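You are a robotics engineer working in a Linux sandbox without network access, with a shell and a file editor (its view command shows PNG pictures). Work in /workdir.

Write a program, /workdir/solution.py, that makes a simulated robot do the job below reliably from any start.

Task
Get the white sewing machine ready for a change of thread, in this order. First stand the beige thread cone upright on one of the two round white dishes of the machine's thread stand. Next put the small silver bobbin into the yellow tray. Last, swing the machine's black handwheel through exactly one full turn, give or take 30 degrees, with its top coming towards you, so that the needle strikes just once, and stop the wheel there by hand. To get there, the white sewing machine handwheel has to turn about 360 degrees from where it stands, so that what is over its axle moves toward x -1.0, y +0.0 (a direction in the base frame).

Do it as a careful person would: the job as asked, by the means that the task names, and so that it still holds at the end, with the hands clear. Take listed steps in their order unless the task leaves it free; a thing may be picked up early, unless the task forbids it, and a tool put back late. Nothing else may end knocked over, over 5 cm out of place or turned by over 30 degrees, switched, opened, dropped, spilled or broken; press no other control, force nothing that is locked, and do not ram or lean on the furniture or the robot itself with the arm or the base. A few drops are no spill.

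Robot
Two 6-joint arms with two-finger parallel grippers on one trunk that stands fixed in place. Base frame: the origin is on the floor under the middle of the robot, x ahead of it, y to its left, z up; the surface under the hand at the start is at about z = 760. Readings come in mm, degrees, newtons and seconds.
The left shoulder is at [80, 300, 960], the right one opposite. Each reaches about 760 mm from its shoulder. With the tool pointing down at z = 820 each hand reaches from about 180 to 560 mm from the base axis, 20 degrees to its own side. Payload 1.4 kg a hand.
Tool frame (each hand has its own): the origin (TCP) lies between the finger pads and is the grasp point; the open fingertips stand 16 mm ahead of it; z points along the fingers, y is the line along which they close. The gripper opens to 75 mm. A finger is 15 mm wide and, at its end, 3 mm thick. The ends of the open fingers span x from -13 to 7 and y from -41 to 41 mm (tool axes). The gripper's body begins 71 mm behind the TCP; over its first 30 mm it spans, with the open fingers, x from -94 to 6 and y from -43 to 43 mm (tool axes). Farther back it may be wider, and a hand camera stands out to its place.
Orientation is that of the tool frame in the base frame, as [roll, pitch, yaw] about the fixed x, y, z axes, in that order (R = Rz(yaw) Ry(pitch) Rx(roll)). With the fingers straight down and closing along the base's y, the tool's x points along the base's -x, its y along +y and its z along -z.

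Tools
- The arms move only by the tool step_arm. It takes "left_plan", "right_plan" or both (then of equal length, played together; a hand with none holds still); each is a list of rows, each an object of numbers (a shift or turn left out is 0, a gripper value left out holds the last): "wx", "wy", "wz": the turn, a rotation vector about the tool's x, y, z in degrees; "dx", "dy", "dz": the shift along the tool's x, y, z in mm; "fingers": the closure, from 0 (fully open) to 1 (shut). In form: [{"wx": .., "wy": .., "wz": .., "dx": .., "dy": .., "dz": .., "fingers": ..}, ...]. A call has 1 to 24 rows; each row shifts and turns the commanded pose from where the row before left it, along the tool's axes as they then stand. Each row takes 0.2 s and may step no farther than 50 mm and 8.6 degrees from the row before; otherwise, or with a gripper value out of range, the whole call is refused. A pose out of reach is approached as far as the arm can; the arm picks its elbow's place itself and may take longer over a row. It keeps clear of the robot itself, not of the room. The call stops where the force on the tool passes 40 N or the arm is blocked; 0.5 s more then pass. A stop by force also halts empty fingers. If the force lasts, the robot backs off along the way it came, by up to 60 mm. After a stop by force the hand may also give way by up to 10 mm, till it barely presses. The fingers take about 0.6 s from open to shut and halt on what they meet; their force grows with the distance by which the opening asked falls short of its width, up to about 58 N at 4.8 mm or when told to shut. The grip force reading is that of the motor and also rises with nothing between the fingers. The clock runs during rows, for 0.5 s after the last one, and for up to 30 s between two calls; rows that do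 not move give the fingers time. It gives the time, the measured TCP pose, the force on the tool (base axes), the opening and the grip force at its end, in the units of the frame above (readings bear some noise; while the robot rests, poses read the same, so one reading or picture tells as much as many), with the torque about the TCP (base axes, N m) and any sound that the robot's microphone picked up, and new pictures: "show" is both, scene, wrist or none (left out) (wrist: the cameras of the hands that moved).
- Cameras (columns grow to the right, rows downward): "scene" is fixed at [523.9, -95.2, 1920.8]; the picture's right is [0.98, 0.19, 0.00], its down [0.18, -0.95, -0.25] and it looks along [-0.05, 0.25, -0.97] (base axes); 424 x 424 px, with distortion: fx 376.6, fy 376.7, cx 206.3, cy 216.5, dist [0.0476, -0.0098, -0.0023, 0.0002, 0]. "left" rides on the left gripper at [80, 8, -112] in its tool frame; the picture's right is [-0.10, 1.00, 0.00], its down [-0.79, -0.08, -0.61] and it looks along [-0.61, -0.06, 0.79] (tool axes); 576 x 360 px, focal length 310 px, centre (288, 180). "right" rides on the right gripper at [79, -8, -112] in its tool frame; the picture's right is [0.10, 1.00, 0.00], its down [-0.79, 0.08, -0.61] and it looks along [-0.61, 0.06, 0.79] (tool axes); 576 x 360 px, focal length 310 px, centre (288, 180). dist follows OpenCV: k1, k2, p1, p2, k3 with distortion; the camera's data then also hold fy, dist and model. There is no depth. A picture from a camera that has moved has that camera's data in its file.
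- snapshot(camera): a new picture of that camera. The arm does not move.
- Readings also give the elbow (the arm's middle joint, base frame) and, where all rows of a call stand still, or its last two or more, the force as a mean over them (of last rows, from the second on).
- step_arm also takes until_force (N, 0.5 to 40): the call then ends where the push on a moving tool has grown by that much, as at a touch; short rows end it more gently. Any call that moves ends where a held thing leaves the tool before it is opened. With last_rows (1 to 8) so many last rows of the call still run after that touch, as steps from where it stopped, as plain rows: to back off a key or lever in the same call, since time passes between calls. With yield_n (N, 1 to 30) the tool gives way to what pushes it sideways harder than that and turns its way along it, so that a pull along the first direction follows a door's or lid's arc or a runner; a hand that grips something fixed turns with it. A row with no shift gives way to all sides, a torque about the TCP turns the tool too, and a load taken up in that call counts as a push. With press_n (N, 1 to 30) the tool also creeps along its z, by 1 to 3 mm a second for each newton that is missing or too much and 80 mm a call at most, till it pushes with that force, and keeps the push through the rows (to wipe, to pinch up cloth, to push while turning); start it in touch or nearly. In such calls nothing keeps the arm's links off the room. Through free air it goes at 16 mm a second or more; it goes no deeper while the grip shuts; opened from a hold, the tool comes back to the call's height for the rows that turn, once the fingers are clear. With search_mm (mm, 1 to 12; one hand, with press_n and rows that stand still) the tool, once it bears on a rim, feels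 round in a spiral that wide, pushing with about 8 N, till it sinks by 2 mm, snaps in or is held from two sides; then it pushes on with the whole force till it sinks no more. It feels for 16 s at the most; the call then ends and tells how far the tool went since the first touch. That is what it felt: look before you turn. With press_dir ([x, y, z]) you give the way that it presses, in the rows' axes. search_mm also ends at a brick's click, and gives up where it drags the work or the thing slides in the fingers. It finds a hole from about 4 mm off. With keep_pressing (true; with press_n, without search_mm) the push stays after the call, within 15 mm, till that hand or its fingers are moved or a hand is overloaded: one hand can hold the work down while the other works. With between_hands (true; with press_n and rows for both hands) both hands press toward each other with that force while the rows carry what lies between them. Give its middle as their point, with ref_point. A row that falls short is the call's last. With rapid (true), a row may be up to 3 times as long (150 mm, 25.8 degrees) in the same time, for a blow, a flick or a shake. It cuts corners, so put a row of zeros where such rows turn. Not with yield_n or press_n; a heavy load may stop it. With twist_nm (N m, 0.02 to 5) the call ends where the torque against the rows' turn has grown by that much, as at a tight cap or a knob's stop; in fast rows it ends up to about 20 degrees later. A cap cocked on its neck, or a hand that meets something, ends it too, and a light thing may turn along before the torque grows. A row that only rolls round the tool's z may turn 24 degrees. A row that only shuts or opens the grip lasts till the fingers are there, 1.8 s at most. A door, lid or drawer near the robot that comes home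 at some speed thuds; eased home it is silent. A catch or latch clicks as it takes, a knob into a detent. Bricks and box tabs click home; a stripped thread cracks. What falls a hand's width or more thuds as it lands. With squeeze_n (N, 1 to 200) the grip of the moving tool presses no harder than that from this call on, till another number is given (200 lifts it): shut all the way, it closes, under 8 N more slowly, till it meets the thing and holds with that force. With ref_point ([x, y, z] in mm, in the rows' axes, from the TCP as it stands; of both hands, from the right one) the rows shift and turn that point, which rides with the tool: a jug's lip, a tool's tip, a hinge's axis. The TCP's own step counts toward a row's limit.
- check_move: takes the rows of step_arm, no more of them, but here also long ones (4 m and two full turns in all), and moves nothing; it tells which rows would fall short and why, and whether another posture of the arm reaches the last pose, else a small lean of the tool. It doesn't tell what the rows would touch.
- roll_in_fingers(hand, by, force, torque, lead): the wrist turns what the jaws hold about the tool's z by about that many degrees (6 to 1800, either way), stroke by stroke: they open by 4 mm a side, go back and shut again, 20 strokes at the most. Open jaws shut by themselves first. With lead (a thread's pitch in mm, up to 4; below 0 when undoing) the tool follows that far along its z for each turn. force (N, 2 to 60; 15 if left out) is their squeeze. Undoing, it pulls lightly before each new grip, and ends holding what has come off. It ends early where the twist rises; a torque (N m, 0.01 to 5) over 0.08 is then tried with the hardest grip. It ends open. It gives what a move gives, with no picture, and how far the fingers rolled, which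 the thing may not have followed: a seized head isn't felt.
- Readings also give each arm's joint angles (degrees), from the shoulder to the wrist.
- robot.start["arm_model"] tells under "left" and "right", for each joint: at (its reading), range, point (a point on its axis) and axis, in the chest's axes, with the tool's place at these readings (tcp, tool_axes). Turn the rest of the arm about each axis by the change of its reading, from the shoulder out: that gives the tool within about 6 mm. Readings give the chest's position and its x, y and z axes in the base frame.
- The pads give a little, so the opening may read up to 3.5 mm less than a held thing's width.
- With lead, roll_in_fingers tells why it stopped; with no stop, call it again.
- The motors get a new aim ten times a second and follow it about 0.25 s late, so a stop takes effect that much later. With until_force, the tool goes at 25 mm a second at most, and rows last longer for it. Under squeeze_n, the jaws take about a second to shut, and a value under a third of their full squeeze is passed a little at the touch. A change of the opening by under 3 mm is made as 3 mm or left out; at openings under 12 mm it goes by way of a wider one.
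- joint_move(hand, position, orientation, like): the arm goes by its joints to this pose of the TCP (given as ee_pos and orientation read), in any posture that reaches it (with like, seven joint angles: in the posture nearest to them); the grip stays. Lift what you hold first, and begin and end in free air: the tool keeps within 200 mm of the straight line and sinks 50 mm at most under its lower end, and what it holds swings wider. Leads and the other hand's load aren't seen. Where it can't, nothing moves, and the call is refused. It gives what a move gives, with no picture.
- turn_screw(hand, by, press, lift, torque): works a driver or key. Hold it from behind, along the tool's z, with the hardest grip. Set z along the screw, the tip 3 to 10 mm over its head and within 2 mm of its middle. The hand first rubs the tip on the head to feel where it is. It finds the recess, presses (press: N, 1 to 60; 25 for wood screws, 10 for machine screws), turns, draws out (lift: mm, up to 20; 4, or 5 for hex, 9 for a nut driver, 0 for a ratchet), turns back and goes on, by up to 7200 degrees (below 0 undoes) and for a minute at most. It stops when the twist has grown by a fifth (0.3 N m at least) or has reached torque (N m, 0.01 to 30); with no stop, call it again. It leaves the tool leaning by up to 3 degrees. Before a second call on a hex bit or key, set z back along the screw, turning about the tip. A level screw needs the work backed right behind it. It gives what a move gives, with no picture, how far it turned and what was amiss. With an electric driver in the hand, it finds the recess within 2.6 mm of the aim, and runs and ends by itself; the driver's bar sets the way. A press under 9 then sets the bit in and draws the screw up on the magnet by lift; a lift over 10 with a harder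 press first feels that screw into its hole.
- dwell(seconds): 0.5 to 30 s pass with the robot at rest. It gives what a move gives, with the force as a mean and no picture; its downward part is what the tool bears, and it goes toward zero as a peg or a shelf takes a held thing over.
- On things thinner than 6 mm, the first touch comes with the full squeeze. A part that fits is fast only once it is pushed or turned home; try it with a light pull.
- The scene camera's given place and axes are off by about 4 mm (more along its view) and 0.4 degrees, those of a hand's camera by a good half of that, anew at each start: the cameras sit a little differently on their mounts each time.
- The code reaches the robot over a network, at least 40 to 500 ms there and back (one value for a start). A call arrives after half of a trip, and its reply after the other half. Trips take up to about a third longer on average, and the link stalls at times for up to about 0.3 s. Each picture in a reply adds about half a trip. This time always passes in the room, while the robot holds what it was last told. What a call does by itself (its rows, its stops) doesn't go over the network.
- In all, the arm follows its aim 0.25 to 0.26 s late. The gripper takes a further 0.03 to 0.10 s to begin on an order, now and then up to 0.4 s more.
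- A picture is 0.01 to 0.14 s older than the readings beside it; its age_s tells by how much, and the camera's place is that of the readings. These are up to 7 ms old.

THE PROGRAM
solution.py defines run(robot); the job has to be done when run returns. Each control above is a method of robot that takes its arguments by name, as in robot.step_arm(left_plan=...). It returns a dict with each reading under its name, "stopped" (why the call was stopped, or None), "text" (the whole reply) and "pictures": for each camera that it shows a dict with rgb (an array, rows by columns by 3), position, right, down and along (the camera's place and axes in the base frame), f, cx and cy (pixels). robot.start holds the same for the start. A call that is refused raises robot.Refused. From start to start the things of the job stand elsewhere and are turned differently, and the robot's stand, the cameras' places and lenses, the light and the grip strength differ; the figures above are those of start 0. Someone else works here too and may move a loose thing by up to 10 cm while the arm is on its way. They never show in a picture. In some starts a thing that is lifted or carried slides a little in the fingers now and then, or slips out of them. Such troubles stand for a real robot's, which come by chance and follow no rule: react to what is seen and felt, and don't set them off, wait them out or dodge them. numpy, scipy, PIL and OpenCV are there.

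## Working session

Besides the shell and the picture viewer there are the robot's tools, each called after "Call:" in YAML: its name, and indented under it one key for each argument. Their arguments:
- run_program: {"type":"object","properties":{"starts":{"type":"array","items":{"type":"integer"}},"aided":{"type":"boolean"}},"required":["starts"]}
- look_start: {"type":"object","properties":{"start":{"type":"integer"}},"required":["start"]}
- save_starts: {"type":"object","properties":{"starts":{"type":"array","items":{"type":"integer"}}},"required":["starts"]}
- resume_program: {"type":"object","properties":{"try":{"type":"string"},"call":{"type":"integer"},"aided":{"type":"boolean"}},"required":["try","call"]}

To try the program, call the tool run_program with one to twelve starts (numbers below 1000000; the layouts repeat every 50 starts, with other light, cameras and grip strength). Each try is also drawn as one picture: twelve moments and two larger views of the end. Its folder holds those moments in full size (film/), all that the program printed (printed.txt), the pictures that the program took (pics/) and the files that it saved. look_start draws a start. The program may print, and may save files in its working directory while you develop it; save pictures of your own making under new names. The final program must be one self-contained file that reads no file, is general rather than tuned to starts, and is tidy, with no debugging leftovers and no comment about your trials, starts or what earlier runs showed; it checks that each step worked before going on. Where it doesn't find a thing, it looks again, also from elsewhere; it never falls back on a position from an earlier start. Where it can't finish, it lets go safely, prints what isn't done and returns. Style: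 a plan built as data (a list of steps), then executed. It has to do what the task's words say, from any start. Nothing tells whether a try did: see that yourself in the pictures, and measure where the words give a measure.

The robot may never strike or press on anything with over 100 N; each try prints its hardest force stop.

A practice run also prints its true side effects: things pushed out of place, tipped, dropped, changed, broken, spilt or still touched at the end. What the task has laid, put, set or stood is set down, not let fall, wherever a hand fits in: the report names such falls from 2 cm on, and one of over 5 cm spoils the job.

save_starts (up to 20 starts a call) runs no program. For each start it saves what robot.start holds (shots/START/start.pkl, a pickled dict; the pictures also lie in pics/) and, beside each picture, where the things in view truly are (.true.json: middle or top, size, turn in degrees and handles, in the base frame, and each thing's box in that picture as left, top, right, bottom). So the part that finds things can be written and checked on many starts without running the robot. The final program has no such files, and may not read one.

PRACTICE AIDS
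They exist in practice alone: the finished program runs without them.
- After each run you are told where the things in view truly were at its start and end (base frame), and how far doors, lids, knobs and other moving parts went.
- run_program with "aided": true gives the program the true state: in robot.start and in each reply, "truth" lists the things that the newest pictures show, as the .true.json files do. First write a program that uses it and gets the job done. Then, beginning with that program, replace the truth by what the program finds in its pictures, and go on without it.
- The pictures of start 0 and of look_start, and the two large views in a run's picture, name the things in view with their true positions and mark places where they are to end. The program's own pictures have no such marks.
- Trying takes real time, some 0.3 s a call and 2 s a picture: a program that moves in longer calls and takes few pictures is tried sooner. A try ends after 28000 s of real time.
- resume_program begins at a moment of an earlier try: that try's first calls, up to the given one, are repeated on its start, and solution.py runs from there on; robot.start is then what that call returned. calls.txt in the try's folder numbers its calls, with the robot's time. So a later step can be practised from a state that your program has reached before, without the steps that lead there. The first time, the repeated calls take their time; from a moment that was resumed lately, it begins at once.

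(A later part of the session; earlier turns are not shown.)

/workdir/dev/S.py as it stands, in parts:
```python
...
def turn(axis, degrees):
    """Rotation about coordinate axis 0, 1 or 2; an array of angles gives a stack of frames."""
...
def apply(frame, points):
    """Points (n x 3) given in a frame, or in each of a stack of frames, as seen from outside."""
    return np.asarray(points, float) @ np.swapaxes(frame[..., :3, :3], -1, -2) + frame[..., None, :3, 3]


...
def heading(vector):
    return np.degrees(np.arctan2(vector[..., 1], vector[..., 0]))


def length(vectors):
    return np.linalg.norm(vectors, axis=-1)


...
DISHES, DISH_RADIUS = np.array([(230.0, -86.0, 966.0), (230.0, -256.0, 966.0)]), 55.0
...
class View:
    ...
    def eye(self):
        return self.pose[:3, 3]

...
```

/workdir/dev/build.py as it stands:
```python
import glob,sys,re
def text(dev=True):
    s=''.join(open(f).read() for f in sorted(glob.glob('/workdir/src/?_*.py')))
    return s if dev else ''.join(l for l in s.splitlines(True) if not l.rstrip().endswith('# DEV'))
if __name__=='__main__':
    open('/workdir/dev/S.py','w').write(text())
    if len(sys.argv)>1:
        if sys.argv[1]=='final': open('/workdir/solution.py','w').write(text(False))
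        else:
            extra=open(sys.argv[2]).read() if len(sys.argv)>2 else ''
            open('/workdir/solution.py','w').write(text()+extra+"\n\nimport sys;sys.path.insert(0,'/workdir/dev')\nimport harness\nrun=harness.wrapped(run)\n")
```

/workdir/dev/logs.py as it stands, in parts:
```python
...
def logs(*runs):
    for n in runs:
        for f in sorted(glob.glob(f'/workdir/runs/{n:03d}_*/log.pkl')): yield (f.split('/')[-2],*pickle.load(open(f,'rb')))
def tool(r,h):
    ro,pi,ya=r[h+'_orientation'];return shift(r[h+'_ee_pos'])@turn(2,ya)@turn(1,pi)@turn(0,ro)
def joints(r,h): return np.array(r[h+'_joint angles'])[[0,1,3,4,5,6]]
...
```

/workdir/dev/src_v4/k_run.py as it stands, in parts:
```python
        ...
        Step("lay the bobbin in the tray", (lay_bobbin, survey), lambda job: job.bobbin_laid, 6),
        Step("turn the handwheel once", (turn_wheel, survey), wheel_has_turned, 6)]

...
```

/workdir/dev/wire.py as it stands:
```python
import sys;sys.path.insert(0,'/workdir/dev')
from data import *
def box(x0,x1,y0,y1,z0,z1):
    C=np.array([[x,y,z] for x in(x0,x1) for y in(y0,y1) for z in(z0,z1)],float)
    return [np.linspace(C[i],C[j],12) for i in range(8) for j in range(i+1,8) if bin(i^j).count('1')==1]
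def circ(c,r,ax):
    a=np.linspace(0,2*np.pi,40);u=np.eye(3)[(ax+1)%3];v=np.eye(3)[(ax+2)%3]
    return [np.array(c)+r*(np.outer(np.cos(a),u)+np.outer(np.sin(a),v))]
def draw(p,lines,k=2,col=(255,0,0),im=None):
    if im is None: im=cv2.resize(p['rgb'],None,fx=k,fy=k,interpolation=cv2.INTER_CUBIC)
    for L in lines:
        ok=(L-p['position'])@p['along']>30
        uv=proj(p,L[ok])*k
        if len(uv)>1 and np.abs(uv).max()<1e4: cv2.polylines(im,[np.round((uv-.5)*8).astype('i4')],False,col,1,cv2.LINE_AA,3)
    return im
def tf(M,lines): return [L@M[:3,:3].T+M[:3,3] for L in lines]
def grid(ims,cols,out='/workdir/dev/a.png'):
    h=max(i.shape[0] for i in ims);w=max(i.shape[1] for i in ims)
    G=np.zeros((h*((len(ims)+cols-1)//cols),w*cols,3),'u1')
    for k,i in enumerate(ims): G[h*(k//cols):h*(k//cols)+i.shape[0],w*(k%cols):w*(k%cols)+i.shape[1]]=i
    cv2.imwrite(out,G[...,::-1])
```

```bash
cd /workdir/dev; cat > t_dn.py <<'EOF'
from logs import *
for name,log,notes in logs(*map(int,sys.argv[1:])):
    left=[(i,k) for i,t,k in notes if t=='cone left']
    if not left: continue
    b,k=left[-1];h=k['hand'];M=k['M']
    d=[i for i,t,_ in notes if t=='down' and i<b][-1]
    g=[i for i,t,_ in notes if t=='cone gripped' and i<b][-1]
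    def cone(i):
        r={}
        for j in range(i+1): r.update(log[j][2])
        T=tool(r,h);cs=[x for x in r.get('truth',[]) if x['name']=='thread cone']
        return min(cs,key=lambda x:length(np.array(x['centre'])-T[:3,3])),T,r
    try: c,T,r=cone(d);e=cone(b)[0]
    except ValueError: continue
    w=[x for j in range(len(log)) for x in log[j][2].get('truth',[]) if 'handwheel' in x['name']][0]
    Y=-np.array(w['axis']);X=np.array([Y[1],-Y[0],0]);MM=np.eye(4);MM[:3,0]=X;MM[:3,1]=Y;MM[:2,3]=w['centre'][:2]
    dishes=apply(MM,DISHES);m=np.array(e['centre'])-dishes;m=m[np.argmin(length(m[:,:2]))]
    az=heading(T[:3,2]);m=m@turn(2,az)[:3,:3];m0=(np.array(c['centre'])-np.array(e['centre']))@turn(2,az)[:3,:3]
    held=[np.round(kw['turn'][1],0) if kw['seen'] is not None else None for i,t,kw in notes if t=='cone held' and g<i<b]
    pl=[kw for i,t,kw in notes if t=='placing' and i<b][-1]
    print(name[:3],name.split('start')[1],h[0],'ease %.2f'%pl['ease'],'tilt@down',c['tilt'],'miss ahead/aside',m[:2],'held-at',m0[:2],'turns',*held,'dip %.0f'%-np.degrees(np.arcsin(T[2,2])),'elbow',joints(r,h)[2])
EOF
python t_dn.py 24 26 32 33
```

```text
024 16 l ease 0.55 tilt@down 10 miss ahead/aside [12.2 -4.4] held-at [-14.1   1.3] turns 1.0 1.0 dip 3 elbow 50.0
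024 17 r ease 0.51 tilt@down 5 miss ahead/aside [-12.9   2.6] held-at [2.  5.6] turns -0.0 3.0 dip 7 elbow 47.9
024 18 r ease 0.70 tilt@down 3 miss ahead/aside [2.7 3.6] held-at [ 1.3 -4.3] turns -1.0 1.0 dip 11 elbow 53.4
024 19 r ease 0.55 tilt@down 3 miss ahead/aside [2.1 0.6] held-at [-4.1 -0.3] turns 0.0 2.0 dip 5 elbow 50.0
024 21 r ease 0.67 tilt@down 2 miss ahead/aside [1.4 5.2] held-at [0.4 2.2] turns -0.0 1.0 dip 10 elbow 52.7
024 22 l ease 0.61 tilt@down 2 miss ahead/aside [-8. -5.] held-at [ 3. -1.] turns -0.0 2.0 dip 7 elbow 46.6
024 23 r ease 0.56 tilt@down 3 miss ahead/aside [-2.2  0.1] held-at [-2.2  2.3] turns 1.0 -0.0 dip 14 elbow 54.0
024 24 l ease 0.47 tilt@down 8 miss ahead/aside [7. 3.] held-at [-11.  -1.] turns -0.0 1.0 dip 4 elbow 53.4
024 25 l ease 0.54 tilt@down 8 miss ahead/aside [7.9 7.1] held-at [-11.    0.9] turns 3.0 1.0 dip 1 elbow 51.3
024 26 r ease 0.69 tilt@down 1 miss ahead/aside [ 6.6 -2.4] held-at [0.3 0.9] turns 0.0 0.0 dip 13 elbow 53.4
026 22 l ease 0.53 tilt@down 1 miss ahead/aside [-15.  -9.] held-at [-0. -1.] turns 0.0 1.0 dip 9 elbow 49.2
026 27 r ease 0.40 tilt@down 7 miss ahead/aside [ 8. -3.] held-at [-9. -1.] turns 0.0 -0.0 dip 9 elbow 47.3
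026 28 r ease 0.55 tilt@down 8 miss ahead/aside [3.3 1.4] held-at [-10.8   1.9] turns 0.0 -0.0 dip 5 elbow 52.4
026 29 r ease 0.53 tilt@down 2 miss ahead/aside [-5.7 12.2] held-at [0.5 2.2] turns -0.0 0.0 dip 11 elbow 54.8
026 30 r ease 0.61 tilt@down 4 miss ahead/aside [ 0.8 -2.7] held-at [-4.4  2.5] turns 2.0 -3.0 2.0 dip 10 elbow 59.1
026 32 r ease 0.65 tilt@down 0 miss ahead/aside [3.  2.1] held-at [0. 0.] turns 0.0 2.0 dip 10 elbow 55.1
026 38 r ease 0.70 tilt@down 2 miss ahead/aside [-3.2  9.6] held-at [ 1.5 -2.8] turns -0.0 0.0 dip 14 elbow 75.0
026 41 l ease 0.46 tilt@down 9 miss ahead/aside [6.  1.2] held-at [-12.   -0.4] turns 0.0 3.0 dip 4 elbow 48.5
026 42 l ease 0.46 tilt@down 8 miss ahead/aside [4.1 2.9] held-at [-10.   -0.6] turns -0.0 2.0 dip 3 elbow 49.7
032 200 l ease 0.53 tilt@down 13 miss ahead/aside [19.  -2.9] held-at [-18.    1.9] turns 6.0 -2.0 dip 5 elbow 49.1
032 203 l ease 0.39 tilt@down 14 miss ahead/aside [12.  -1.9] held-at [-19.    1.8] turns 1.0 3.0 dip 2 elbow 50.0
032 206 r ease 0.53 tilt@down 2 miss ahead/aside [0.9 6. ] held-at [-2.9  0.9] turns 0.0 2.0 dip 4 elbow 52.7
032 239 r ease 0.65 tilt@down 2 miss ahead/aside [-0.3 -2. ] held-at [ 1.8 -1.3] turns -0.0 -1.0 dip 15 elbow 48.6
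032 240 r ease 0.55 tilt@down 4 miss ahead/aside [ 1. -1.] held-at [-5.  -0.8] turns -0.0 0.0 dip 6 elbow 49.7
032 241 l ease 0.46 tilt@down 12 miss ahead/aside [ 8.2 -3.6] held-at [-15.   -0.8] turns 0.0 2.0 dip 2 elbow 51.3
032 243 r ease 0.50 tilt@down 2 miss ahead/aside [-8.4 -1.4] held-at [-3.1 -0.4] turns 0.0 4.0 dip 8 elbow 47.8
032 245 r ease 0.70 tilt@down 0 miss ahead/aside [10.3  2.1] held-at [0. 0.] turns -0.0 1.0 dip 17 elbow 65.3
033 251 r ease 0.57 tilt@down 1 miss ahead/aside [ 3.3 -7.9] held-at [-0.8  1.2] turns -0.0 0.0 dip 14 elbow 50.7
033 252 r ease 0.49 tilt@down 7 miss ahead/aside [ 3.6 -1.8] held-at [-8.9  0. ] turns None None -0.0 dip 13 elbow 51.7
033 254 r ease 0.44 tilt@down 9 miss ahead/aside [ 9.3 -4.7] held-at [-11.    0.9] turns -0.0 4.0 dip 5 elbow 47.4
033 255 r ease 0.64 tilt@down 0 miss ahead/aside [-1.3  2.5] held-at [0. 0.] turns -0.0 -0.0 dip 13 elbow 54.4
033 257 r ease 0.62 tilt@down 1 miss ahead/aside [0.5 3. ] held-at [ 0.8 -1.2] turns 1.0 -1.0 dip 12 elbow 51.6
033 259 r ease 0.46 tilt@down 7 miss ahead/aside [3.5 0.8] held-at [-8.2  1. ] turns -1.0 3.0 dip 5 elbow 49.0
033 260 r ease 0.47 tilt@down 4 miss ahead/aside [-4.   3.6] held-at [-5.4 -0.2] turns 0.0 0.0 dip 7 elbow 51.5
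```

```bash
cd /workdir; sed -i 's/wheel_has_turned, 6)\]/wheel_has_turned, 8)]/' src/k_run.py; python dev/build.py final; python - <<'EOF'
import ast,re,collections,builtins
s=open('/workdir/solution.py').read();t=ast.parse(s)
loads=collections.Counter(n.id for n in ast.walk(t) if isinstance(n,ast.Name) and isinstance(n.ctx,ast.Load))
attrs=collections.Counter(n.attr for n in ast.walk(t) if isinstance(n,ast.Attribute) and isinstance(n.ctx,ast.Load))
defs=set()
for n in t.body:
    if isinstance(n,(ast.FunctionDef,ast.ClassDef)): defs.add(n.name)
    elif isinstance(n,ast.Assign): defs|={x.id for tg in n.targets for x in ast.walk(tg) if isinstance(x,ast.Name)}
    elif isinstance(n,(ast.Import,ast.ImportFrom)): defs|={a.asname or a.name for a in n.names}
print('unused top',[d for d in defs if not loads[d]])
for c in t.body:
    if isinstance(c,ast.ClassDef): print(c.name,[f.name for f in c.body if isinstance(f,ast.FunctionDef) and not attrs[f.name] and f.name[0]!='_'])
print('attrs never read',{n.attr for n in ast.walk(t) if isinstance(n,ast.Attribute) and isinstance(n.ctx,ast.Store) and not attrs[n.attr]})
for f in ast.walk(t):
    if isinstance(f,ast.FunctionDef):
        st={n.id for n in ast.walk(f) if isinstance(n,ast.Name) and isinstance(n.ctx,ast.Store)}|{a.arg for a in f.args.args}
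        ld={n.id for n in ast.walk(f) if isinstance(n,ast.Name) and isinstance(n.ctx,ast.Load)}
        u=st-ld-{'_','self'}
        if u: print('unused in',f.name,u)
allst={n.id for n in ast.walk(t) if isinstance(n,ast.Name) and isinstance(n.ctx,ast.Store)}|{a.arg for n in ast.walk(t) if isinstance(n,ast.arguments) for a in n.args+n.kwonlyargs+[x for x in (n.vararg,n.kwarg) if x]}|defs|{n.name for n in ast.walk(t) if isinstance(n,(ast.FunctionDef,ast.ExceptHandler))}
print('undefined',[x for x in loads if x not in allst and not hasattr(builtins,x)])
print(len(s.splitlines()),'lines; longest',max(map(len,s.splitlines())))
EOF
grep -nE "DEV|truth|note\(|open\(|pickle|harness|start [0-9]|trial|debug" solution.py; grep -n "print(" solution.py; cp solution.py dev/final_038.py
```

```text
unused top []
Trouble []
View []
Room []
Arm []
Rig []
Job []
attrs never read set()
unused in hover_over_tray {'ease'}
unused in outline {'renew'}
undefined []
1770 lines; longest 134
1748:        print(f"{name}: {trouble}")
1770:    print("Not done: " + "; ".join(step.name for step in left if not step.is_done(job)) if left else "Done.")
```

Call:
run_program:
  starts: [1020,1037,1044,1046,1047,1048,1000,1013,1015,1049,1008,1042]

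```text
start 1020: the program ran to its end; ended at 303 s after 178 calls; force stops 0; side effects: none; picture: runs/038_start1020/film.png
truly, at the start (base frame, mm): thread cone middle [599.0, -98.0, 853.0], turned -155.0 degrees; white sewing machine thread stand top [715.0, -70.0, 966.0], turned -90.0 degrees; bobbin middle [264.0, 8.0, 785.0], turned 2.0 degrees; finished tray top [283.0, 175.0, 783.0], turned 65.0 degrees; white sewing machine handwheel middle [485.0, 101.0, 1005.0], turned to -0.0 degrees (shut 0.0, open 360.0); thread cone middle [330.0, -320.0, 845.0], turned 177.0 degrees; oil can middle [450.0, -450.0, 853.0], turned 130.0 degrees; seam tape roll middle [500.0, -330.0, 766.0], turned 90.0 degrees; white sewing machine bobbin cover middle [485.0, 403.0, 799.0], slid to 0.0 (shut 0.0, open 70.0); white sewing machine reverse lever middle [407.0, 198.0, 855.0], turned to 0.0 degrees (shut 0.0, open 30.0); parts tray middle [283.0, 175.0, 789.0], turned 65.0 degrees; white sewing machine stitch dial middle [415.0, 185.0, 930.0], turned to 90.0 degrees (shut 0.0, open 180.0); white sewing machine foot lifter middle [446.0, 565.0, 912.0], turned to -0.0 degrees (shut 0.0, open 60.0); thread cone middle [650.0, -350.0, 833.0], turned 27.0 degrees; thread cone middle [630.0, -470.0, 833.0], turned -179.0 degrees; cross screwdriver middle [670.0, -265.0, 772.0], turned -180.0 degrees
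truly, at the end (base frame, mm): thread cone middle [718.0, -150.0, 1039.0], turned -169.0 degrees; white sewing machine thread stand top [715.0, -70.0, 966.0], turned -90.0 degrees; bobbin middle [275.0, 175.0, 789.0], turned 4.0 degrees; finished tray top [278.0, 170.0, 783.0], turned 66.0 degrees; white sewing machine handwheel middle [485.0, 101.0, 1005.0], turned to 363.1 degrees (shut 0.0, open 360.0); thread cone middle [330.0, -320.0, 845.0], turned 177.0 degrees; oil can middle [450.0, -450.0, 853.0], turned 130.0 degrees; white sewing machine foot lifter middle [446.0, 565.0, 912.0], turned to -0.0 degrees (shut 0.0, open 60.0); seam tape roll middle [500.0, -330.0, 766.0], turned 90.0 degrees; notepad middle [370.0, -590.0, 764.0], turned 100.0 degrees; white sewing machine presser foot middle [493.0, 510.0, 831.0], slid to -0.0 (shut 0.0, open 18.0); white sewing machine stitch dial middle [415.0, 185.0, 930.0], turned to 90.0 degrees (shut 0.0, open 180.0); white sewing machine bobbin cover middle [485.0, 403.0, 799.0], slid to 0.0 (shut 0.0, open 70.0); parts tray middle [278.0, 170.0, 789.0], turned 66.0 degrees; white sewing machine reverse lever middle [407.0, 198.0, 855.0], turned to 0.0 degrees (shut 0.0, open 30.0); thread cone middle [650.0, -350.0, 833.0], turned 27.0 degrees
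truly, parts that move: white sewing machine handwheel turns from 0 (shut) to 360 (open) degrees: -0 at the start, -0 to 363.1 on the way, 363.1 at the end; white sewing machine bobbin cover slides from 0 (shut) to 70 (open) mm: 0 at the start, 0 to 0 on the way, 0 at the end; white sewing machine reverse lever turns from 0 (shut) to 30 (open) degrees: 0 at the start, 0 to 0 on the way, 0 at the end; white sewing machine stitch dial turns from 0 (shut) to 180 (open) degrees: 90 at the start, 90 to 90 on the way, 90 at the end; white sewing machine foot lifter turns from 0 (shut) to 60 (open) degrees: -0 at the start, -0 to -0 on the way, -0 at the end; white sewing machine presser foot slides from 0 (shut) to 18 (open) mm: -0 at the start, -0 to -0 on the way, -0 at the end; white sewing machine table power switch turns from 0 (shut) to 90 (open) degrees: 0 at the start, 0 to 0 on the way, 0 at the end
pick up the thread cone: stopped in row 5 (right hand): the held thing left the tool; the commanded pose is now the measured one
Done.

start 1037: the program ran to its end; ended at 203 s after 131 calls; force stops 0; side effects: none; picture: runs/038_start1037/film.png
truly, at the start (base frame, mm): thread cone middle [640.0, -125.0, 853.0], turned -158.0 degrees; white sewing machine thread stand top [765.0, -120.0, 966.0], turned -90.0 degrees; bobbin middle [296.0, -66.0, 785.0], turned -162.0 degrees; finished tray top [325.0, 107.0, 783.0], turned 105.0 degrees; white sewing machine handwheel middle [535.0, 51.0, 1005.0], turned to -0.0 degrees (shut 0.0, open 360.0); seam tape roll middle [550.0, -380.0, 766.0], turned 90.0 degrees; thread cone middle [380.0, -370.0, 845.0], turned 177.0 degrees; oil can middle [500.0, -500.0, 853.0], turned 130.0 degrees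; white sewing machine reverse lever middle [457.0, 148.0, 855.0], turned to 0.0 degrees (shut 0.0, open 30.0); parts tray middle [325.0, 107.0, 789.0], turned 105.0 degrees; white sewing machine stitch dial middle [465.0, 135.0, 930.0], turned to 90.0 degrees (shut 0.0, open 180.0); thread cone middle [700.0, -400.0, 833.0], turned 27.0 degrees; white sewing machine bobbin cover middle [535.0, 353.0, 799.0], slid to 0.0 (shut 0.0, open 70.0); cross screwdriver middle [720.0, -315.0, 772.0], turned -180.0 degrees; white sewing machine foot lifter middle [496.0, 515.0, 912.0], turned to -0.0 degrees (shut 0.0, open 60.0); white sewing machine presser foot middle [543.0, 460.0, 831.0], slid to -0.0 (shut 0.0, open 18.0)
truly, at the end (base frame, mm): thread cone middle [773.0, -202.0, 1039.0], turned -169.0 degrees; white sewing machine thread stand top [765.0, -120.0, 966.0], turned -90.0 degrees; bobbin middle [322.0, 103.0, 789.0], turned -151.0 degrees; finished tray top [325.0, 107.0, 783.0], turned 105.0 degrees; white sewing machine handwheel middle [535.0, 51.0, 1005.0], turned to 359.1 degrees (shut 0.0, open 360.0); thread cone middle [380.0, -370.0, 845.0], turned 177.0 degrees; white sewing machine foot lifter middle [496.0, 515.0, 912.0], turned to -0.0 degrees (shut 0.0, open 60.0); oil can middle [500.0, -500.0, 853.0], turned 130.0 degrees; white sewing machine presser foot middle [543.0, 460.0, 831.0], slid to -0.0 (shut 0.0, open 18.0); white sewing machine stitch dial middle [465.0, 135.0, 930.0], turned to 90.0 degrees (shut 0.0, open 180.0); white sewing machine bobbin cover middle [535.0, 353.0, 799.0], slid to 0.0 (shut 0.0, open 70.0); seam tape roll middle [550.0, -380.0, 766.0], turned 90.0 degrees; white sewing machine reverse lever middle [457.0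, 148.0, 855.0], turned to 0.0 degrees (shut 0.0, open 30.0); parts tray middle [325.0, 107.0, 789.0], turned 105.0 degrees; notepad middle [420.0, -640.0, 764.0], turned 100.0 degrees
truly, parts that move: white sewing machine handwheel turns from 0 (shut) to 360 (open) degrees: -0 at the start, -0 to 359.1 on the way, 359.1 at the end; white sewing machine reverse lever turns from 0 (shut) to 30 (open) degrees: 0 at the start, 0 to 0 on the way, 0 at the end; white sewing machine stitch dial turns from 0 (shut) to 180 (open) degrees: 90 at the start, 90 to 90 on the way, 90 at the end; white sewing machine bobbin cover slides from 0 (shut) to 70 (open) mm: 0 at the start, 0 to 0 on the way, 0 at the end; white sewing machine foot lifter turns from 0 (shut) to 60 (open) degrees: -0 at the start, -0 to -0 on the way, -0 at the end; white sewing machine presser foot slides from 0 (shut) to 18 (open) mm: -0 at the start, -0 to -0 on the way, -0 at the end; white sewing machine table power switch turns from 0 (shut) to 90 (open) degrees: 0 at the start, 0 to 0 on the way, 0 at the end
Done.

start 1044: the program ran to its end; ended at 241 s after 127 calls; force stops 0; side effects: none; picture: runs/038_start1044/film.png
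truly, at the start (base frame, mm): thread cone middle [514.0, -19.0, 853.0], turned 66.0 degrees; white sewing machine thread stand top [715.0, -70.0, 966.0], turned -90.0 degrees; bobbin middle [263.0, 6.0, 785.0], turned 48.0 degrees; finished tray top [276.0, 130.0, 783.0], turned 86.0 degrees; white sewing machine handwheel middle [485.0, 101.0, 1005.0], turned to -0.0 degrees (shut 0.0, open 360.0); thread cone middle [330.0, -320.0, 845.0], turned 177.0 degrees; oil can middle [450.0, -450.0, 853.0], turned 130.0 degrees; seam tape roll middle [500.0, -330.0, 766.0], turned 90.0 degrees; white sewing machine bobbin cover middle [485.0, 403.0, 799.0], slid to 0.0 (shut 0.0, open 70.0); white sewing machine reverse lever middle [407.0, 198.0, 855.0], turned to 0.0 degrees (shut 0.0, open 30.0); white sewing machine stitch dial middle [415.0, 185.0, 930.0], turned to 90.0 degrees (shut 0.0, open 180.0); white sewing machine foot lifter middle [446.0, 565.0, 912.0], turned to -0.0 degrees (shut 0.0, open 60.0); thread cone middle [650.0, -350.0, 833.0], turned 27.0 degrees; parts tray middle [276.0, 130.0, 789.0], turned 86.0 degrees; thread cone middle [630.0, -470.0, 833.0], turned -179.0 degrees; cross screwdriver middle [670.0, -265.0, 772.0], turned -180.0 degrees
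truly, at the end (base frame, mm): thread cone middle [722.0, -157.0, 1039.0], turned 45.0 degrees; white sewing machine thread stand top [715.0, -70.0, 966.0], turned -90.0 degrees; bobbin middle [267.0, 126.0, 789.0], turned 5.0 degrees; finished tray top [276.0, 130.0, 783.0], turned 86.0 degrees; white sewing machine handwheel middle [485.0, 101.0, 1005.0], turned to 365.7 degrees (shut 0.0, open 360.0); thread cone middle [330.0, -320.0, 845.0], turned 177.0 degrees; white sewing machine foot lifter middle [446.0, 565.0, 912.0], turned to -0.0 degrees (shut 0.0, open 60.0); oil can middle [450.0, -450.0, 853.0], turned 130.0 degrees; white sewing machine stitch dial middle [415.0, 185.0, 930.0], turned to 90.0 degrees (shut 0.0, open 180.0); white sewing machine reverse lever middle [407.0, 198.0, 855.0], turned to 0.0 degrees (shut 0.0, open 30.0); white sewing machine bobbin cover middle [485.0, 403.0, 799.0], slid to 0.0 (shut 0.0, open 70.0); white sewing machine presser foot middle [493.0, 510.0, 831.0], slid to -0.0 (shut 0.0, open 18.0); seam tape roll middle [500.0, -330.0, 766.0], turned 90.0 degrees; parts tray middle [276.0, 130.0, 789.0], turned 86.0 degrees; notepad middle [370.0, -590.0, 764.0], turned 100.0 degrees; thread cone middle [650.0, -350.0, 833.0], turned 27.0 degrees
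truly, parts that move: white sewing machine handwheel turns from 0 (shut) to 360 (open) degrees: -0 at the start, -0 to 365.7 on the way, 365.7 at the end; white sewing machine bobbin cover slides from 0 (shut) to 70 (open) mm: 0 at the start, 0 to 0 on the way, 0 at the end; white sewing machine reverse lever turns from 0 (shut) to 30 (open) degrees: 0 at the start, 0 to 0 on the way, 0 at the end; white sewing machine stitch dial turns from 0 (shut) to 180 (open) degrees: 90 at the start, 90 to 90 on the way, 90 at the end; white sewing machine foot lifter turns from 0 (shut) to 60 (open) degrees: -0 at the start, -0 to -0 on the way, -0 at the end; white sewing machine presser foot slides from 0 (shut) to 18 (open) mm: -0 at the start, -0 to -0 on the way, -0 at the end; white sewing machine table power switch turns from 0 (shut) to 90 (open) degrees: 0 at the start, 0 to 0 on the way, 0 at the end
Done.

start 1046: the program ran to its end; ended at 209 s after 138 calls; force stops 0; side effects: none; picture: runs/038_start1046/film.png
truly, at the start (base frame, mm): thread cone middle [548.0, -38.0, 853.0], turned 156.0 degrees; white sewing machine thread stand top [715.0, -70.0, 966.0], turned -90.0 degrees; bobbin middle [338.0, 20.0, 785.0], turned -67.0 degrees; finished tray top [266.0, 139.0, 783.0], turned -100.0 degrees; white sewing machine handwheel middle [485.0, 101.0, 1005.0], turned to -0.0 degrees (shut 0.0, open 360.0); thread cone middle [330.0, -320.0, 845.0], turned 177.0 degrees; oil can middle [450.0, -450.0, 853.0], turned 130.0 degrees; seam tape roll middle [500.0, -330.0, 766.0], turned 90.0 degrees; white sewing machine bobbin cover middle [485.0, 403.0, 799.0], slid to 0.0 (shut 0.0, open 70.0); white sewing machine reverse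 lever middle [407.0, 198.0, 855.0], turned to 0.0 degrees (shut 0.0, open 30.0); white sewing machine stitch dial middle [415.0, 185.0, 930.0], turned to 90.0 degrees (shut 0.0, open 180.0); white sewing machine foot lifter middle [446.0, 565.0, 912.0], turned to -0.0 degrees (shut 0.0, open 60.0); parts tray middle [266.0, 139.0, 789.0], turned -100.0 degrees; thread cone middle [650.0, -350.0, 833.0], turned 27.0 degrees; thread cone middle [630.0, -470.0, 833.0], turned -179.0 degrees; cross screwdriver middle [670.0, -265.0, 772.0], turned -180.0 degrees
truly, at the end (base frame, mm): thread cone middle [717.0, -153.0, 1039.0], turned 159.0 degrees; white sewing machine thread stand top [715.0, -70.0, 966.0], turned -90.0 degrees; bobbin middle [262.0, 138.0, 789.0], turned -52.0 degrees; finished tray top [266.0, 139.0, 783.0], turned -100.0 degrees; white sewing machine handwheel middle [485.0, 101.0, 1005.0], turned to 363.5 degrees (shut 0.0, open 360.0); thread cone middle [330.0, -320.0, 845.0], turned 177.0 degrees; oil can middle [450.0, -450.0, 853.0], turned 130.0 degrees; white sewing machine foot lifter middle [446.0, 565.0, 912.0], turned to -0.0 degrees (shut 0.0, open 60.0); seam tape roll middle [500.0, -330.0, 766.0], turned 90.0 degrees; notepad middle [370.0, -590.0, 764.0], turned 100.0 degrees; white sewing machine stitch dial middle [415.0, 185.0, 930.0], turned to 90.0 degrees (shut 0.0, open 180.0); white sewing machine bobbin cover middle [485.0, 403.0, 799.0], slid to 0.0 (shut 0.0, open 70.0); white sewing machine reverse lever middle [407.0, 198.0, 855.0], turned to 0.0 degrees (shut 0.0, open 30.0); parts tray middle [266.0, 139.0, 789.0], turned -100.0 degrees; thread cone middle [650.0, -350.0, 833.0], turned 27.0 degrees; thread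 cone middle [630.0, -470.0, 833.0], turned -179.0 degrees
truly, parts that move: white sewing machine handwheel turns from 0 (shut) to 360 (open) degrees: -0 at the start, -0 to 363.5 on the way, 363.5 at the end; white sewing machine bobbin cover slides from 0 (shut) to 70 (open) mm: 0 at the start, 0 to 0 on the way, 0 at the end; white sewing machine reverse lever turns from 0 (shut) to 30 (open) degrees: 0 at the start, 0 to 0 on the way, 0 at the end; white sewing machine stitch dial turns from 0 (shut) to 180 (open) degrees: 90 at the start, 90 to 90 on the way, 90 at the end; white sewing machine foot lifter turns from 0 (shut) to 60 (open) degrees: -0 at the start, -0 to -0 on the way, -0 at the end; white sewing machine table power switch turns from 0 (shut) to 90 (open) degrees: 0 at the start, 0 to 0 on the way, 0 at the end
Done.

start 1047: the program ran to its end; ended at 207 s after 137 calls; force stops 0; side effects: none; picture: runs/038_start1047/film.png
truly, at the start (base frame, mm): thread cone middle [542.0, -201.0, 853.0], turned -45.0 degrees; white sewing machine thread stand top [765.0, -120.0, 966.0], turned -90.0 degrees; bobbin middle [429.0, -8.0, 785.0], turned -104.0 degrees; finished tray top [316.0, 77.0, 783.0], turned -95.0 degrees; white sewing machine handwheel middle [535.0, 51.0, 1005.0], turned to -0.0 degrees (shut 0.0, open 360.0); thread cone middle [380.0, -370.0, 845.0], turned 177.0 degrees; seam tape roll middle [550.0, -380.0, 766.0], turned 90.0 degrees; oil can middle [500.0, -500.0, 853.0], turned 130.0 degrees; white sewing machine reverse lever middle [457.0, 148.0, 855.0], turned to 0.0 degrees (shut 0.0, open 30.0); thread cone middle [700.0, -400.0, 833.0], turned 27.0 degrees; white sewing machine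 stitch dial middle [465.0, 135.0, 930.0], turned to 90.0 degrees (shut 0.0, open 180.0); white sewing machine bobbin cover middle [535.0, 353.0, 799.0], slid to 0.0 (shut 0.0, open 70.0); parts tray middle [316.0, 77.0, 789.0], turned -95.0 degrees; cross screwdriver middle [720.0, -315.0, 772.0], turned -180.0 degrees; white sewing machine foot lifter middle [496.0, 515.0, 912.0], turned to -0.0 degrees (shut 0.0, open 60.0); white sewing machine presser foot middle [543.0, 460.0, 831.0], slid to -0.0 (shut 0.0, open 18.0)
truly, at the end (base frame, mm): thread cone middle [769.0, -202.0, 1039.0], turned -5.0 degrees; white sewing machine thread stand top [765.0, -120.0, 966.0], turned -90.0 degrees; bobbin middle [320.0, 69.0, 789.0], turned -66.0 degrees; finished tray top [316.0, 77.0, 783.0], turned -95.0 degrees; white sewing machine handwheel middle [535.0, 51.0, 1005.0], turned to 361.1 degrees (shut 0.0, open 360.0); thread cone middle [380.0, -370.0, 845.0], turned 177.0 degrees; white sewing machine foot lifter middle [496.0, 515.0, 912.0], turned to -0.0 degrees (shut 0.0, open 60.0); oil can middle [500.0, -500.0, 853.0], turned 130.0 degrees; white sewing machine presser foot middle [543.0, 460.0, 831.0], slid to -0.0 (shut 0.0, open 18.0); white sewing machine stitch dial middle [465.0, 135.0, 930.0], turned to 90.0 degrees (shut 0.0, open 180.0); white sewing machine bobbin cover middle [535.0, 353.0, 799.0], slid to 0.0 (shut 0.0, open 70.0); white sewing machine reverse lever middle [457.0, 148.0, 855.0], turned to 0.0 degrees (shut 0.0, open 30.0); seam tape roll middle [550.0, -380.0, 766.0], turned 90.0 degrees; parts tray middle [316.0, 77.0, 789.0], turned -95.0 degrees; notepad middle [420.0, -640.0, 764.0], turned 100.0 degrees
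truly, parts that move: white sewing machine handwheel turns from 0 (shut) to 360 (open) degrees: -0 at the start, -0 to 361.1 on the way, 361.1 at the end; white sewing machine reverse lever turns from 0 (shut) to 30 (open) degrees: 0 at the start, 0 to 0 on the way, 0 at the end; white sewing machine stitch dial turns from 0 (shut) to 180 (open) degrees: 90 at the start, 90 to 90 on the way, 90 at the end; white sewing machine bobbin cover slides from 0 (shut) to 70 (open) mm: 0 at the start, 0 to 0 on the way, 0 at the end; white sewing machine foot lifter turns from 0 (shut) to 60 (open) degrees: -0 at the start, -0 to -0 on the way, -0 at the end; white sewing machine presser foot slides from 0 (shut) to 18 (open) mm: -0 at the start, -0 to -0 on the way, -0 at the end; white sewing machine table power switch turns from 0 (shut) to 90 (open) degrees: 0 at the start, 0 to 0 on the way, 0 at the end
Done.

start 1048: the program ran to its end; ended at 196 s after 133 calls; force stops 0; side effects: none; picture: runs/038_start1048/film.png
truly, at the start (base frame, mm): thread cone middle [538.0, -69.0, 853.0], turned 83.0 degrees; white sewing machine thread stand top [715.0, -70.0, 966.0], turned -90.0 degrees; bobbin middle [328.0, -98.0, 785.0], turned 110.0 degrees; finished tray top [338.0, 26.0, 783.0], turned -168.0 degrees; white sewing machine handwheel middle [485.0, 101.0, 1005.0], turned to -0.0 degrees (shut 0.0, open 360.0); thread cone middle [330.0, -320.0, 845.0], turned 177.0 degrees; oil can middle [450.0, -450.0, 853.0], turned 130.0 degrees; seam tape roll middle [500.0, -330.0, 766.0], turned 90.0 degrees; white sewing machine reverse lever middle [407.0, 198.0, 855.0], turned to 0.0 degrees (shut 0.0, open 30.0); white sewing machine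 bobbin cover middle [485.0, 403.0, 799.0], slid to 0.0 (shut 0.0, open 70.0); white sewing machine stitch dial middle [415.0, 185.0, 930.0], turned to 90.0 degrees (shut 0.0, open 180.0); white sewing machine foot lifter middle [446.0, 565.0, 912.0], turned to -0.0 degrees (shut 0.0, open 60.0); thread cone middle [650.0, -350.0, 833.0], turned 27.0 degrees; thread cone middle [630.0, -470.0, 833.0], turned -179.0 degrees; cross screwdriver middle [670.0, -265.0, 772.0], turned -180.0 degrees; notepad middle [370.0, -590.0, 764.0], turned 100.0 degrees
truly, at the end (base frame, mm): thread cone middle [720.0, -155.0, 1039.0], turned 75.0 degrees; white sewing machine thread stand top [715.0, -70.0, 966.0], turned -90.0 degrees; bobbin middle [338.0, 30.0, 789.0], turned 160.0 degrees; finished tray top [337.0, 26.0, 783.0], turned -169.0 degrees; white sewing machine handwheel middle [485.0, 101.0, 1005.0], turned to 359.3 degrees (shut 0.0, open 360.0); thread cone middle [330.0, -320.0, 845.0], turned 177.0 degrees; white sewing machine foot lifter middle [446.0, 565.0, 912.0], turned to -0.0 degrees (shut 0.0, open 60.0); oil can middle [450.0, -450.0, 853.0], turned 130.0 degrees; white sewing machine stitch dial middle [415.0, 185.0, 930.0], turned to 90.0 degrees (shut 0.0, open 180.0); white sewing machine reverse lever middle [407.0, 198.0, 855.0], turned to 0.0 degrees (shut 0.0, open 30.0); white sewing machine bobbin cover middle [485.0, 403.0, 799.0], slid to 0.0 (shut 0.0, open 70.0); seam tape roll middle [500.0, -330.0, 766.0], turned 90.0 degrees; notepad middle [370.0, -590.0, 764.0], turned 100.0 degrees; thread cone middle [650.0, -350.0, 833.0], turned 27.0 degrees; parts tray middle [337.0, 26.0, 789.0], turned -169.0 degrees; thread cone middle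 [630.0, -470.0, 833.0], turned -179.0 degrees
truly, parts that move: white sewing machine handwheel turns from 0 (shut) to 360 (open) degrees: -0 at the start, -0 to 359.3 on the way, 359.3 at the end; white sewing machine reverse lever turns from 0 (shut) to 30 (open) degrees: 0 at the start, 0 to 0 on the way, 0 at the end; white sewing machine bobbin cover slides from 0 (shut) to 70 (open) mm: 0 at the start, 0 to 0 on the way, 0 at the end; white sewing machine stitch dial turns from 0 (shut) to 180 (open) degrees: 90 at the start, 90 to 90 on the way, 90 at the end; white sewing machine foot lifter turns from 0 (shut) to 60 (open) degrees: -0 at the start, -0 to -0 on the way, -0 at the end; white sewing machine table power switch turns from 0 (shut) to 90 (open) degrees: 0 at the start, 0 to 0 on the way, 0 at the end; white sewing machine presser foot slides from 0 (shut) to 18 (open) mm: -0 at the start, -0 to -0 on the way, -0 at the end
Done.

start 1000: the program ran to its end; ended at 217 s after 150 calls; force stops 0; side effects: none; picture: runs/038_start1000/film.png
truly, at the start (base frame, mm): thread cone middle [620.0, 99.0, 853.0], turned -20.0 degrees; white sewing machine thread stand top [765.0, 180.0, 966.0], turned -90.0 degrees; bobbin middle [325.0, 120.0, 785.0], turned 125.0 degrees; finished tray top [356.0, 254.0, 783.0], turned 63.0 degrees; white sewing machine handwheel middle [535.0, 351.0, 1005.0], turned to -0.0 degrees (shut 0.0, open 360.0); parts tray middle [356.0, 254.0, 789.0], turned 63.0 degrees; notepad middle [420.0, -340.0, 764.0], turned 100.0 degrees; white sewing machine stitch dial middle [465.0, 435.0, 930.0], turned to 90.0 degrees (shut 0.0, open 180.0); white sewing machine reverse lever middle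 [457.0, 448.0, 855.0], turned to 0.0 degrees (shut 0.0, open 30.0); oil can middle [500.0, -200.0, 853.0], turned 130.0 degrees; thread cone middle [380.0, -70.0, 845.0], turned 177.0 degrees; seam tape roll middle [550.0, -80.0, 766.0], turned 90.0 degrees; thread cone middle [680.0, -220.0, 833.0], turned -179.0 degrees; thread cone middle [700.0, -100.0, 833.0], turned 27.0 degrees; cardboard core middle [560.0, -580.0, 660.0], turned 90.0 degrees; needle box middle [820.0, -290.0, 855.0], turned 104.0 degrees
truly, at the end (base frame, mm): thread cone middle [773.0, 261.0, 1039.0], turned 0.0 degrees; white sewing machine thread stand top [765.0, 180.0, 966.0], turned -90.0 degrees; bobbin middle [363.0, 243.0, 789.0], turned 97.0 degrees; finished tray top [364.0, 245.0, 783.0], turned 63.0 degrees; white sewing machine handwheel middle [535.0, 351.0, 1005.0], turned to 358.5 degrees (shut 0.0, open 360.0); white sewing machine stitch dial middle [465.0, 435.0, 930.0], turned to 90.0 degrees (shut 0.0, open 180.0); white sewing machine reverse lever middle [457.0, 448.0, 855.0], turned to 0.0 degrees (shut 0.0, open 30.0); notepad middle [420.0, -340.0, 764.0], turned 100.0 degrees; parts tray middle [364.0, 245.0, 789.0], turned 63.0 degrees; oil can middle [500.0, -200.0, 853.0], turned 130.0 degrees; thread cone middle [380.0, -70.0, 845.0], turned 177.0 degrees
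truly, parts that move: white sewing machine handwheel turns from 0 (shut) to 360 (open) degrees: -0 at the start, -0 to 358.5 on the way, 358.5 at the end; white sewing machine stitch dial turns from 0 (shut) to 180 (open) degrees: 90 at the start, 90 to 90 on the way, 90 at the end; white sewing machine reverse lever turns from 0 (shut) to 30 (open) degrees: 0 at the start, 0 to 0 on the way, 0 at the end
pick up the bobbin: the bobbin is not where it seemed to be
Done.

start 1013: the program ran to its end; ended at 224 s after 143 calls; force stops 0; side effects: none; picture: runs/038_start1013/film.png
truly, at the start (base frame, mm): thread cone middle [593.0, -137.0, 853.0], turned -176.0 degrees; white sewing machine thread stand top [715.0, -120.0, 966.0], turned -90.0 degrees; bobbin middle [315.0, -181.0, 785.0], turned -84.0 degrees; finished tray top [300.0, 136.0, 783.0], turned 97.0 degrees; white sewing machine handwheel middle [485.0, 51.0, 1005.0], turned to -0.0 degrees (shut 0.0, open 360.0); thread cone middle [330.0, -370.0, 845.0], turned 177.0 degrees; seam tape roll middle [500.0, -380.0, 766.0], turned 90.0 degrees; oil can middle [450.0, -500.0, 853.0], turned 130.0 degrees; white sewing machine foot lifter middle [446.0, 515.0, 912.0], turned to -0.0 degrees (shut 0.0, open 60.0); white sewing machine bobbin cover middle [485.0, 353.0, 799.0], slid to 0.0 (shut 0.0, open 70.0); white sewing machine presser foot middle [493.0, 460.0, 831.0], slid to -0.0 (shut 0.0, open 18.0); white sewing machine reverse lever middle [407.0, 148.0, 855.0], turned to 0.0 degrees (shut 0.0, open 30.0); parts tray middle [300.0, 136.0, 789.0], turned 97.0 degrees; white sewing machine stitch dial middle [415.0, 135.0, 930.0], turned to 90.0 degrees (shut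 0.0, open 180.0); thread cone middle [650.0, -400.0, 833.0], turned 27.0 degrees; cross screwdriver middle [670.0, -315.0, 772.0], turned -180.0 degrees
truly, at the end (base frame, mm): thread cone middle [723.0, -204.0, 1039.0], turned -176.0 degrees; white sewing machine thread stand top [715.0, -120.0, 966.0], turned -90.0 degrees; bobbin middle [297.0, 137.0, 789.0], turned -117.0 degrees; finished tray top [300.0, 136.0, 783.0], turned 97.0 degrees; white sewing machine handwheel middle [485.0, 51.0, 1005.0], turned to 363.5 degrees (shut 0.0, open 360.0); thread cone middle [330.0, -370.0, 845.0], turned 177.0 degrees; white sewing machine foot lifter middle [446.0, 515.0, 912.0], turned to -0.0 degrees (shut 0.0, open 60.0); oil can middle [450.0, -500.0, 853.0], turned 130.0 degrees; white sewing machine presser foot middle [493.0, 460.0, 831.0], slid to -0.0 (shut 0.0, open 18.0); white sewing machine bobbin cover middle [485.0, 353.0, 799.0], slid to 0.0 (shut 0.0, open 70.0); white sewing machine stitch dial middle [415.0, 135.0, 930.0], turned to 90.0 degrees (shut 0.0, open 180.0); seam tape roll middle [500.0, -380.0, 766.0], turned 90.0 degrees; white sewing machine reverse lever middle [407.0, 148.0, 855.0], turned to 0.0 degrees (shut 0.0, open 30.0); parts tray middle [300.0, 136.0, 789.0], turned 97.0 degrees; notepad middle [370.0, -640.0, 764.0], turned 100.0 degrees; thread cone middle [650.0, -400.0, 833.0], turned 27.0 degrees
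truly, parts that move: white sewing machine handwheel turns from 0 (shut) to 360 (open) degrees: -0 at the start, -0 to 363.5 on the way, 363.5 at the end; white sewing machine foot lifter turns from 0 (shut) to 60 (open) degrees: -0 at the start, -0 to -0 on the way, -0 at the end; white sewing machine bobbin cover slides from 0 (shut) to 70 (open) mm: 0 at the start, 0 to 0 on the way, 0 at the end; white sewing machine presser foot slides from 0 (shut) to 18 (open) mm: -0 at the start, -0 to -0 on the way, -0 at the end; white sewing machine reverse lever turns from 0 (shut) to 30 (open) degrees: 0 at the start, 0 to 0 on the way, 0 at the end; white sewing machine stitch dial turns from 0 (shut) to 180 (open) degrees: 90 at the start, 90 to 90 on the way, 90 at the end; white sewing machine table power switch turns from 0 (shut) to 90 (open) degrees: 0 at the start, 0 to 0 on the way, 0 at the end
Done.

start 1015: the program ran to its end; ended at 231 s after 159 calls; force stops 0; side effects: none; picture: runs/038_start1015/film.png
truly, at the start (base frame, mm): thread cone middle [437.0, -217.0, 853.0], turned 150.0 degrees; white sewing machine thread stand top [715.0, -270.0, 966.0], turned -90.0 degrees; bobbin middle [341.0, -212.0, 785.0], turned 144.0 degrees; finished tray top [281.0, -65.0, 783.0], turned -115.0 degrees; white sewing machine handwheel middle [485.0, -99.0, 1005.0], turned to -0.0 degrees (shut 0.0, open 360.0); white sewing machine foot lifter middle [446.0, 365.0, 912.0], turned to -0.0 degrees (shut 0.0, open 60.0); white sewing machine presser foot middle [493.0, 310.0, 831.0], slid to -0.0 (shut 0.0, open 18.0); thread cone middle [330.0, -520.0, 845.0], turned 177.0 degrees; white sewing machine bobbin cover middle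 [485.0, 203.0, 799.0], slid to 0.0 (shut 0.0, open 70.0); seam tape roll middle [500.0, -530.0, 766.0], turned 90.0 degrees; parts tray middle [281.0, -65.0, 789.0], turned -115.0 degrees; white sewing machine stitch dial middle [415.0, -15.0, 930.0], turned to 90.0 degrees (shut 0.0, open 180.0); white sewing machine table power switch middle [225.0, -180.0, 685.0], turned to 0.0 degrees (shut 0.0, open 90.0); white sewing machine reverse lever middle [407.0, -2.0, 855.0], turned to 0.0 degrees (shut 0.0, open 30.0); oil can middle [450.0, -650.0, 853.0], turned 130.0 degrees; cross screwdriver middle [670.0, -465.0, 772.0], turned -180.0 degrees
truly, at the end (base frame, mm): thread cone middle [714.0, -180.0, 1039.0], turned -172.0 degrees; white sewing machine thread stand top [715.0, -270.0, 966.0], turned -90.0 degrees; bobbin middle [287.0, -66.0, 789.0], turned -93.0 degrees; finished tray top [283.0, -63.0, 783.0], turned -115.0 degrees; white sewing machine handwheel middle [485.0, -99.0, 1005.0], turned to 355.8 degrees (shut 0.0, open 360.0); white sewing machine foot lifter middle [446.0, 365.0, 912.0], turned to -0.0 degrees (shut 0.0, open 60.0); thread cone middle [330.0, -520.0, 845.0], turned 177.0 degrees; white sewing machine presser foot middle [493.0, 310.0, 831.0], slid to -0.0 (shut 0.0, open 18.0); white sewing machine bobbin cover middle [485.0, 203.0, 799.0], slid to 0.0 (shut 0.0, open 70.0); oil can middle [450.0, -650.0, 853.0], turned 130.0 degrees; seam tape roll middle [500.0, -530.0, 766.0], turned 90.0 degrees; white sewing machine stitch dial middle [415.0, -15.0, 930.0], turned to 90.0 degrees (shut 0.0, open 180.0); white sewing machine reverse lever middle [407.0, -2.0, 855.0], turned to 0.0 degrees (shut 0.0, open 30.0); white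 sewing machine table power switch middle [225.0, -180.0, 685.0], turned to 0.0 degrees (shut 0.0, open 90.0); parts tray middle [283.0, -63.0, 789.0], turned -115.0 degrees
truly, parts that move: white sewing machine handwheel turns from 0 (shut) to 360 (open) degrees: -0 at the start, -0 to 355.9 on the way, 355.8 at the end; white sewing machine foot lifter turns from 0 (shut) to 60 (open) degrees: -0 at the start, -0 to -0 on the way, -0 at the end; white sewing machine presser foot slides from 0 (shut) to 18 (open) mm: -0 at the start, -0 to -0 on the way, -0 at the end; white sewing machine bobbin cover slides from 0 (shut) to 70 (open) mm: 0 at the start, 0 to 0 on the way, 0 at the end; white sewing machine stitch dial turns from 0 (shut) to 180 (open) degrees: 90 at the start, 90 to 90 on the way, 90 at the end; white sewing machine table power switch turns from 0 (shut) to 90 (open) degrees: 0 at the start, 0 to 0 on the way, 0 at the end; white sewing machine reverse lever turns from 0 (shut) to 30 (open) degrees: 0 at the start, 0 to 0 on the way, 0 at the end
stand the cone on a dish: stopped in row 10 (right hand): the held thing left the tool; the commanded pose is now the measured one
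Done.

start 1049: the program ran to its end; ended at 279 s after 195 calls; force stops 0; side effects: none; picture: runs/038_start1049/film.png
truly, at the start (base frame, mm): thread cone middle [507.0, -545.0, 853.0], turned -69.0 degrees; white sewing machine thread stand top [380.0, -765.0, 966.0], turned -180.0 degrees; bobbin middle [413.0, -394.0, 785.0], turned -41.0 degrees; finished tray top [553.0, -350.0, 783.0], turned 1.0 degrees; white sewing machine handwheel middle [551.0, -535.0, 1005.0], turned to -0.0 degrees (shut 0.0, open 360.0); thread cone middle [100.0, -700.0, 833.0], turned -63.0 degrees; cross screwdriver middle [185.0, -720.0, 772.0], turned 90.0 degrees; seam tape roll middle [120.0, -550.0, 766.0], turned 0.0 degrees; thread cone middle [-20.0, -680.0, 833.0], turned 91.0 degrees; oil can middle [0.0, -500.0, 853.0], turned 40.0 degrees; thread cone middle [100.0, -870.0, 845.0], turned 127.0 degrees; thread cone middle [303.0, -388.0, 802.0], turned 90.0 degrees; needle box middle [-90.0, -820.0, 855.0], turned 14.0 degrees; tape measure middle [-190.0, -700.0, 793.0], turned 30.0 degrees; notepad middle [-140.0, -420.0, 764.0], turned 10.0 degrees; thread cone middle [210.0, -1060.0, 793.0], turned -150.0 degrees
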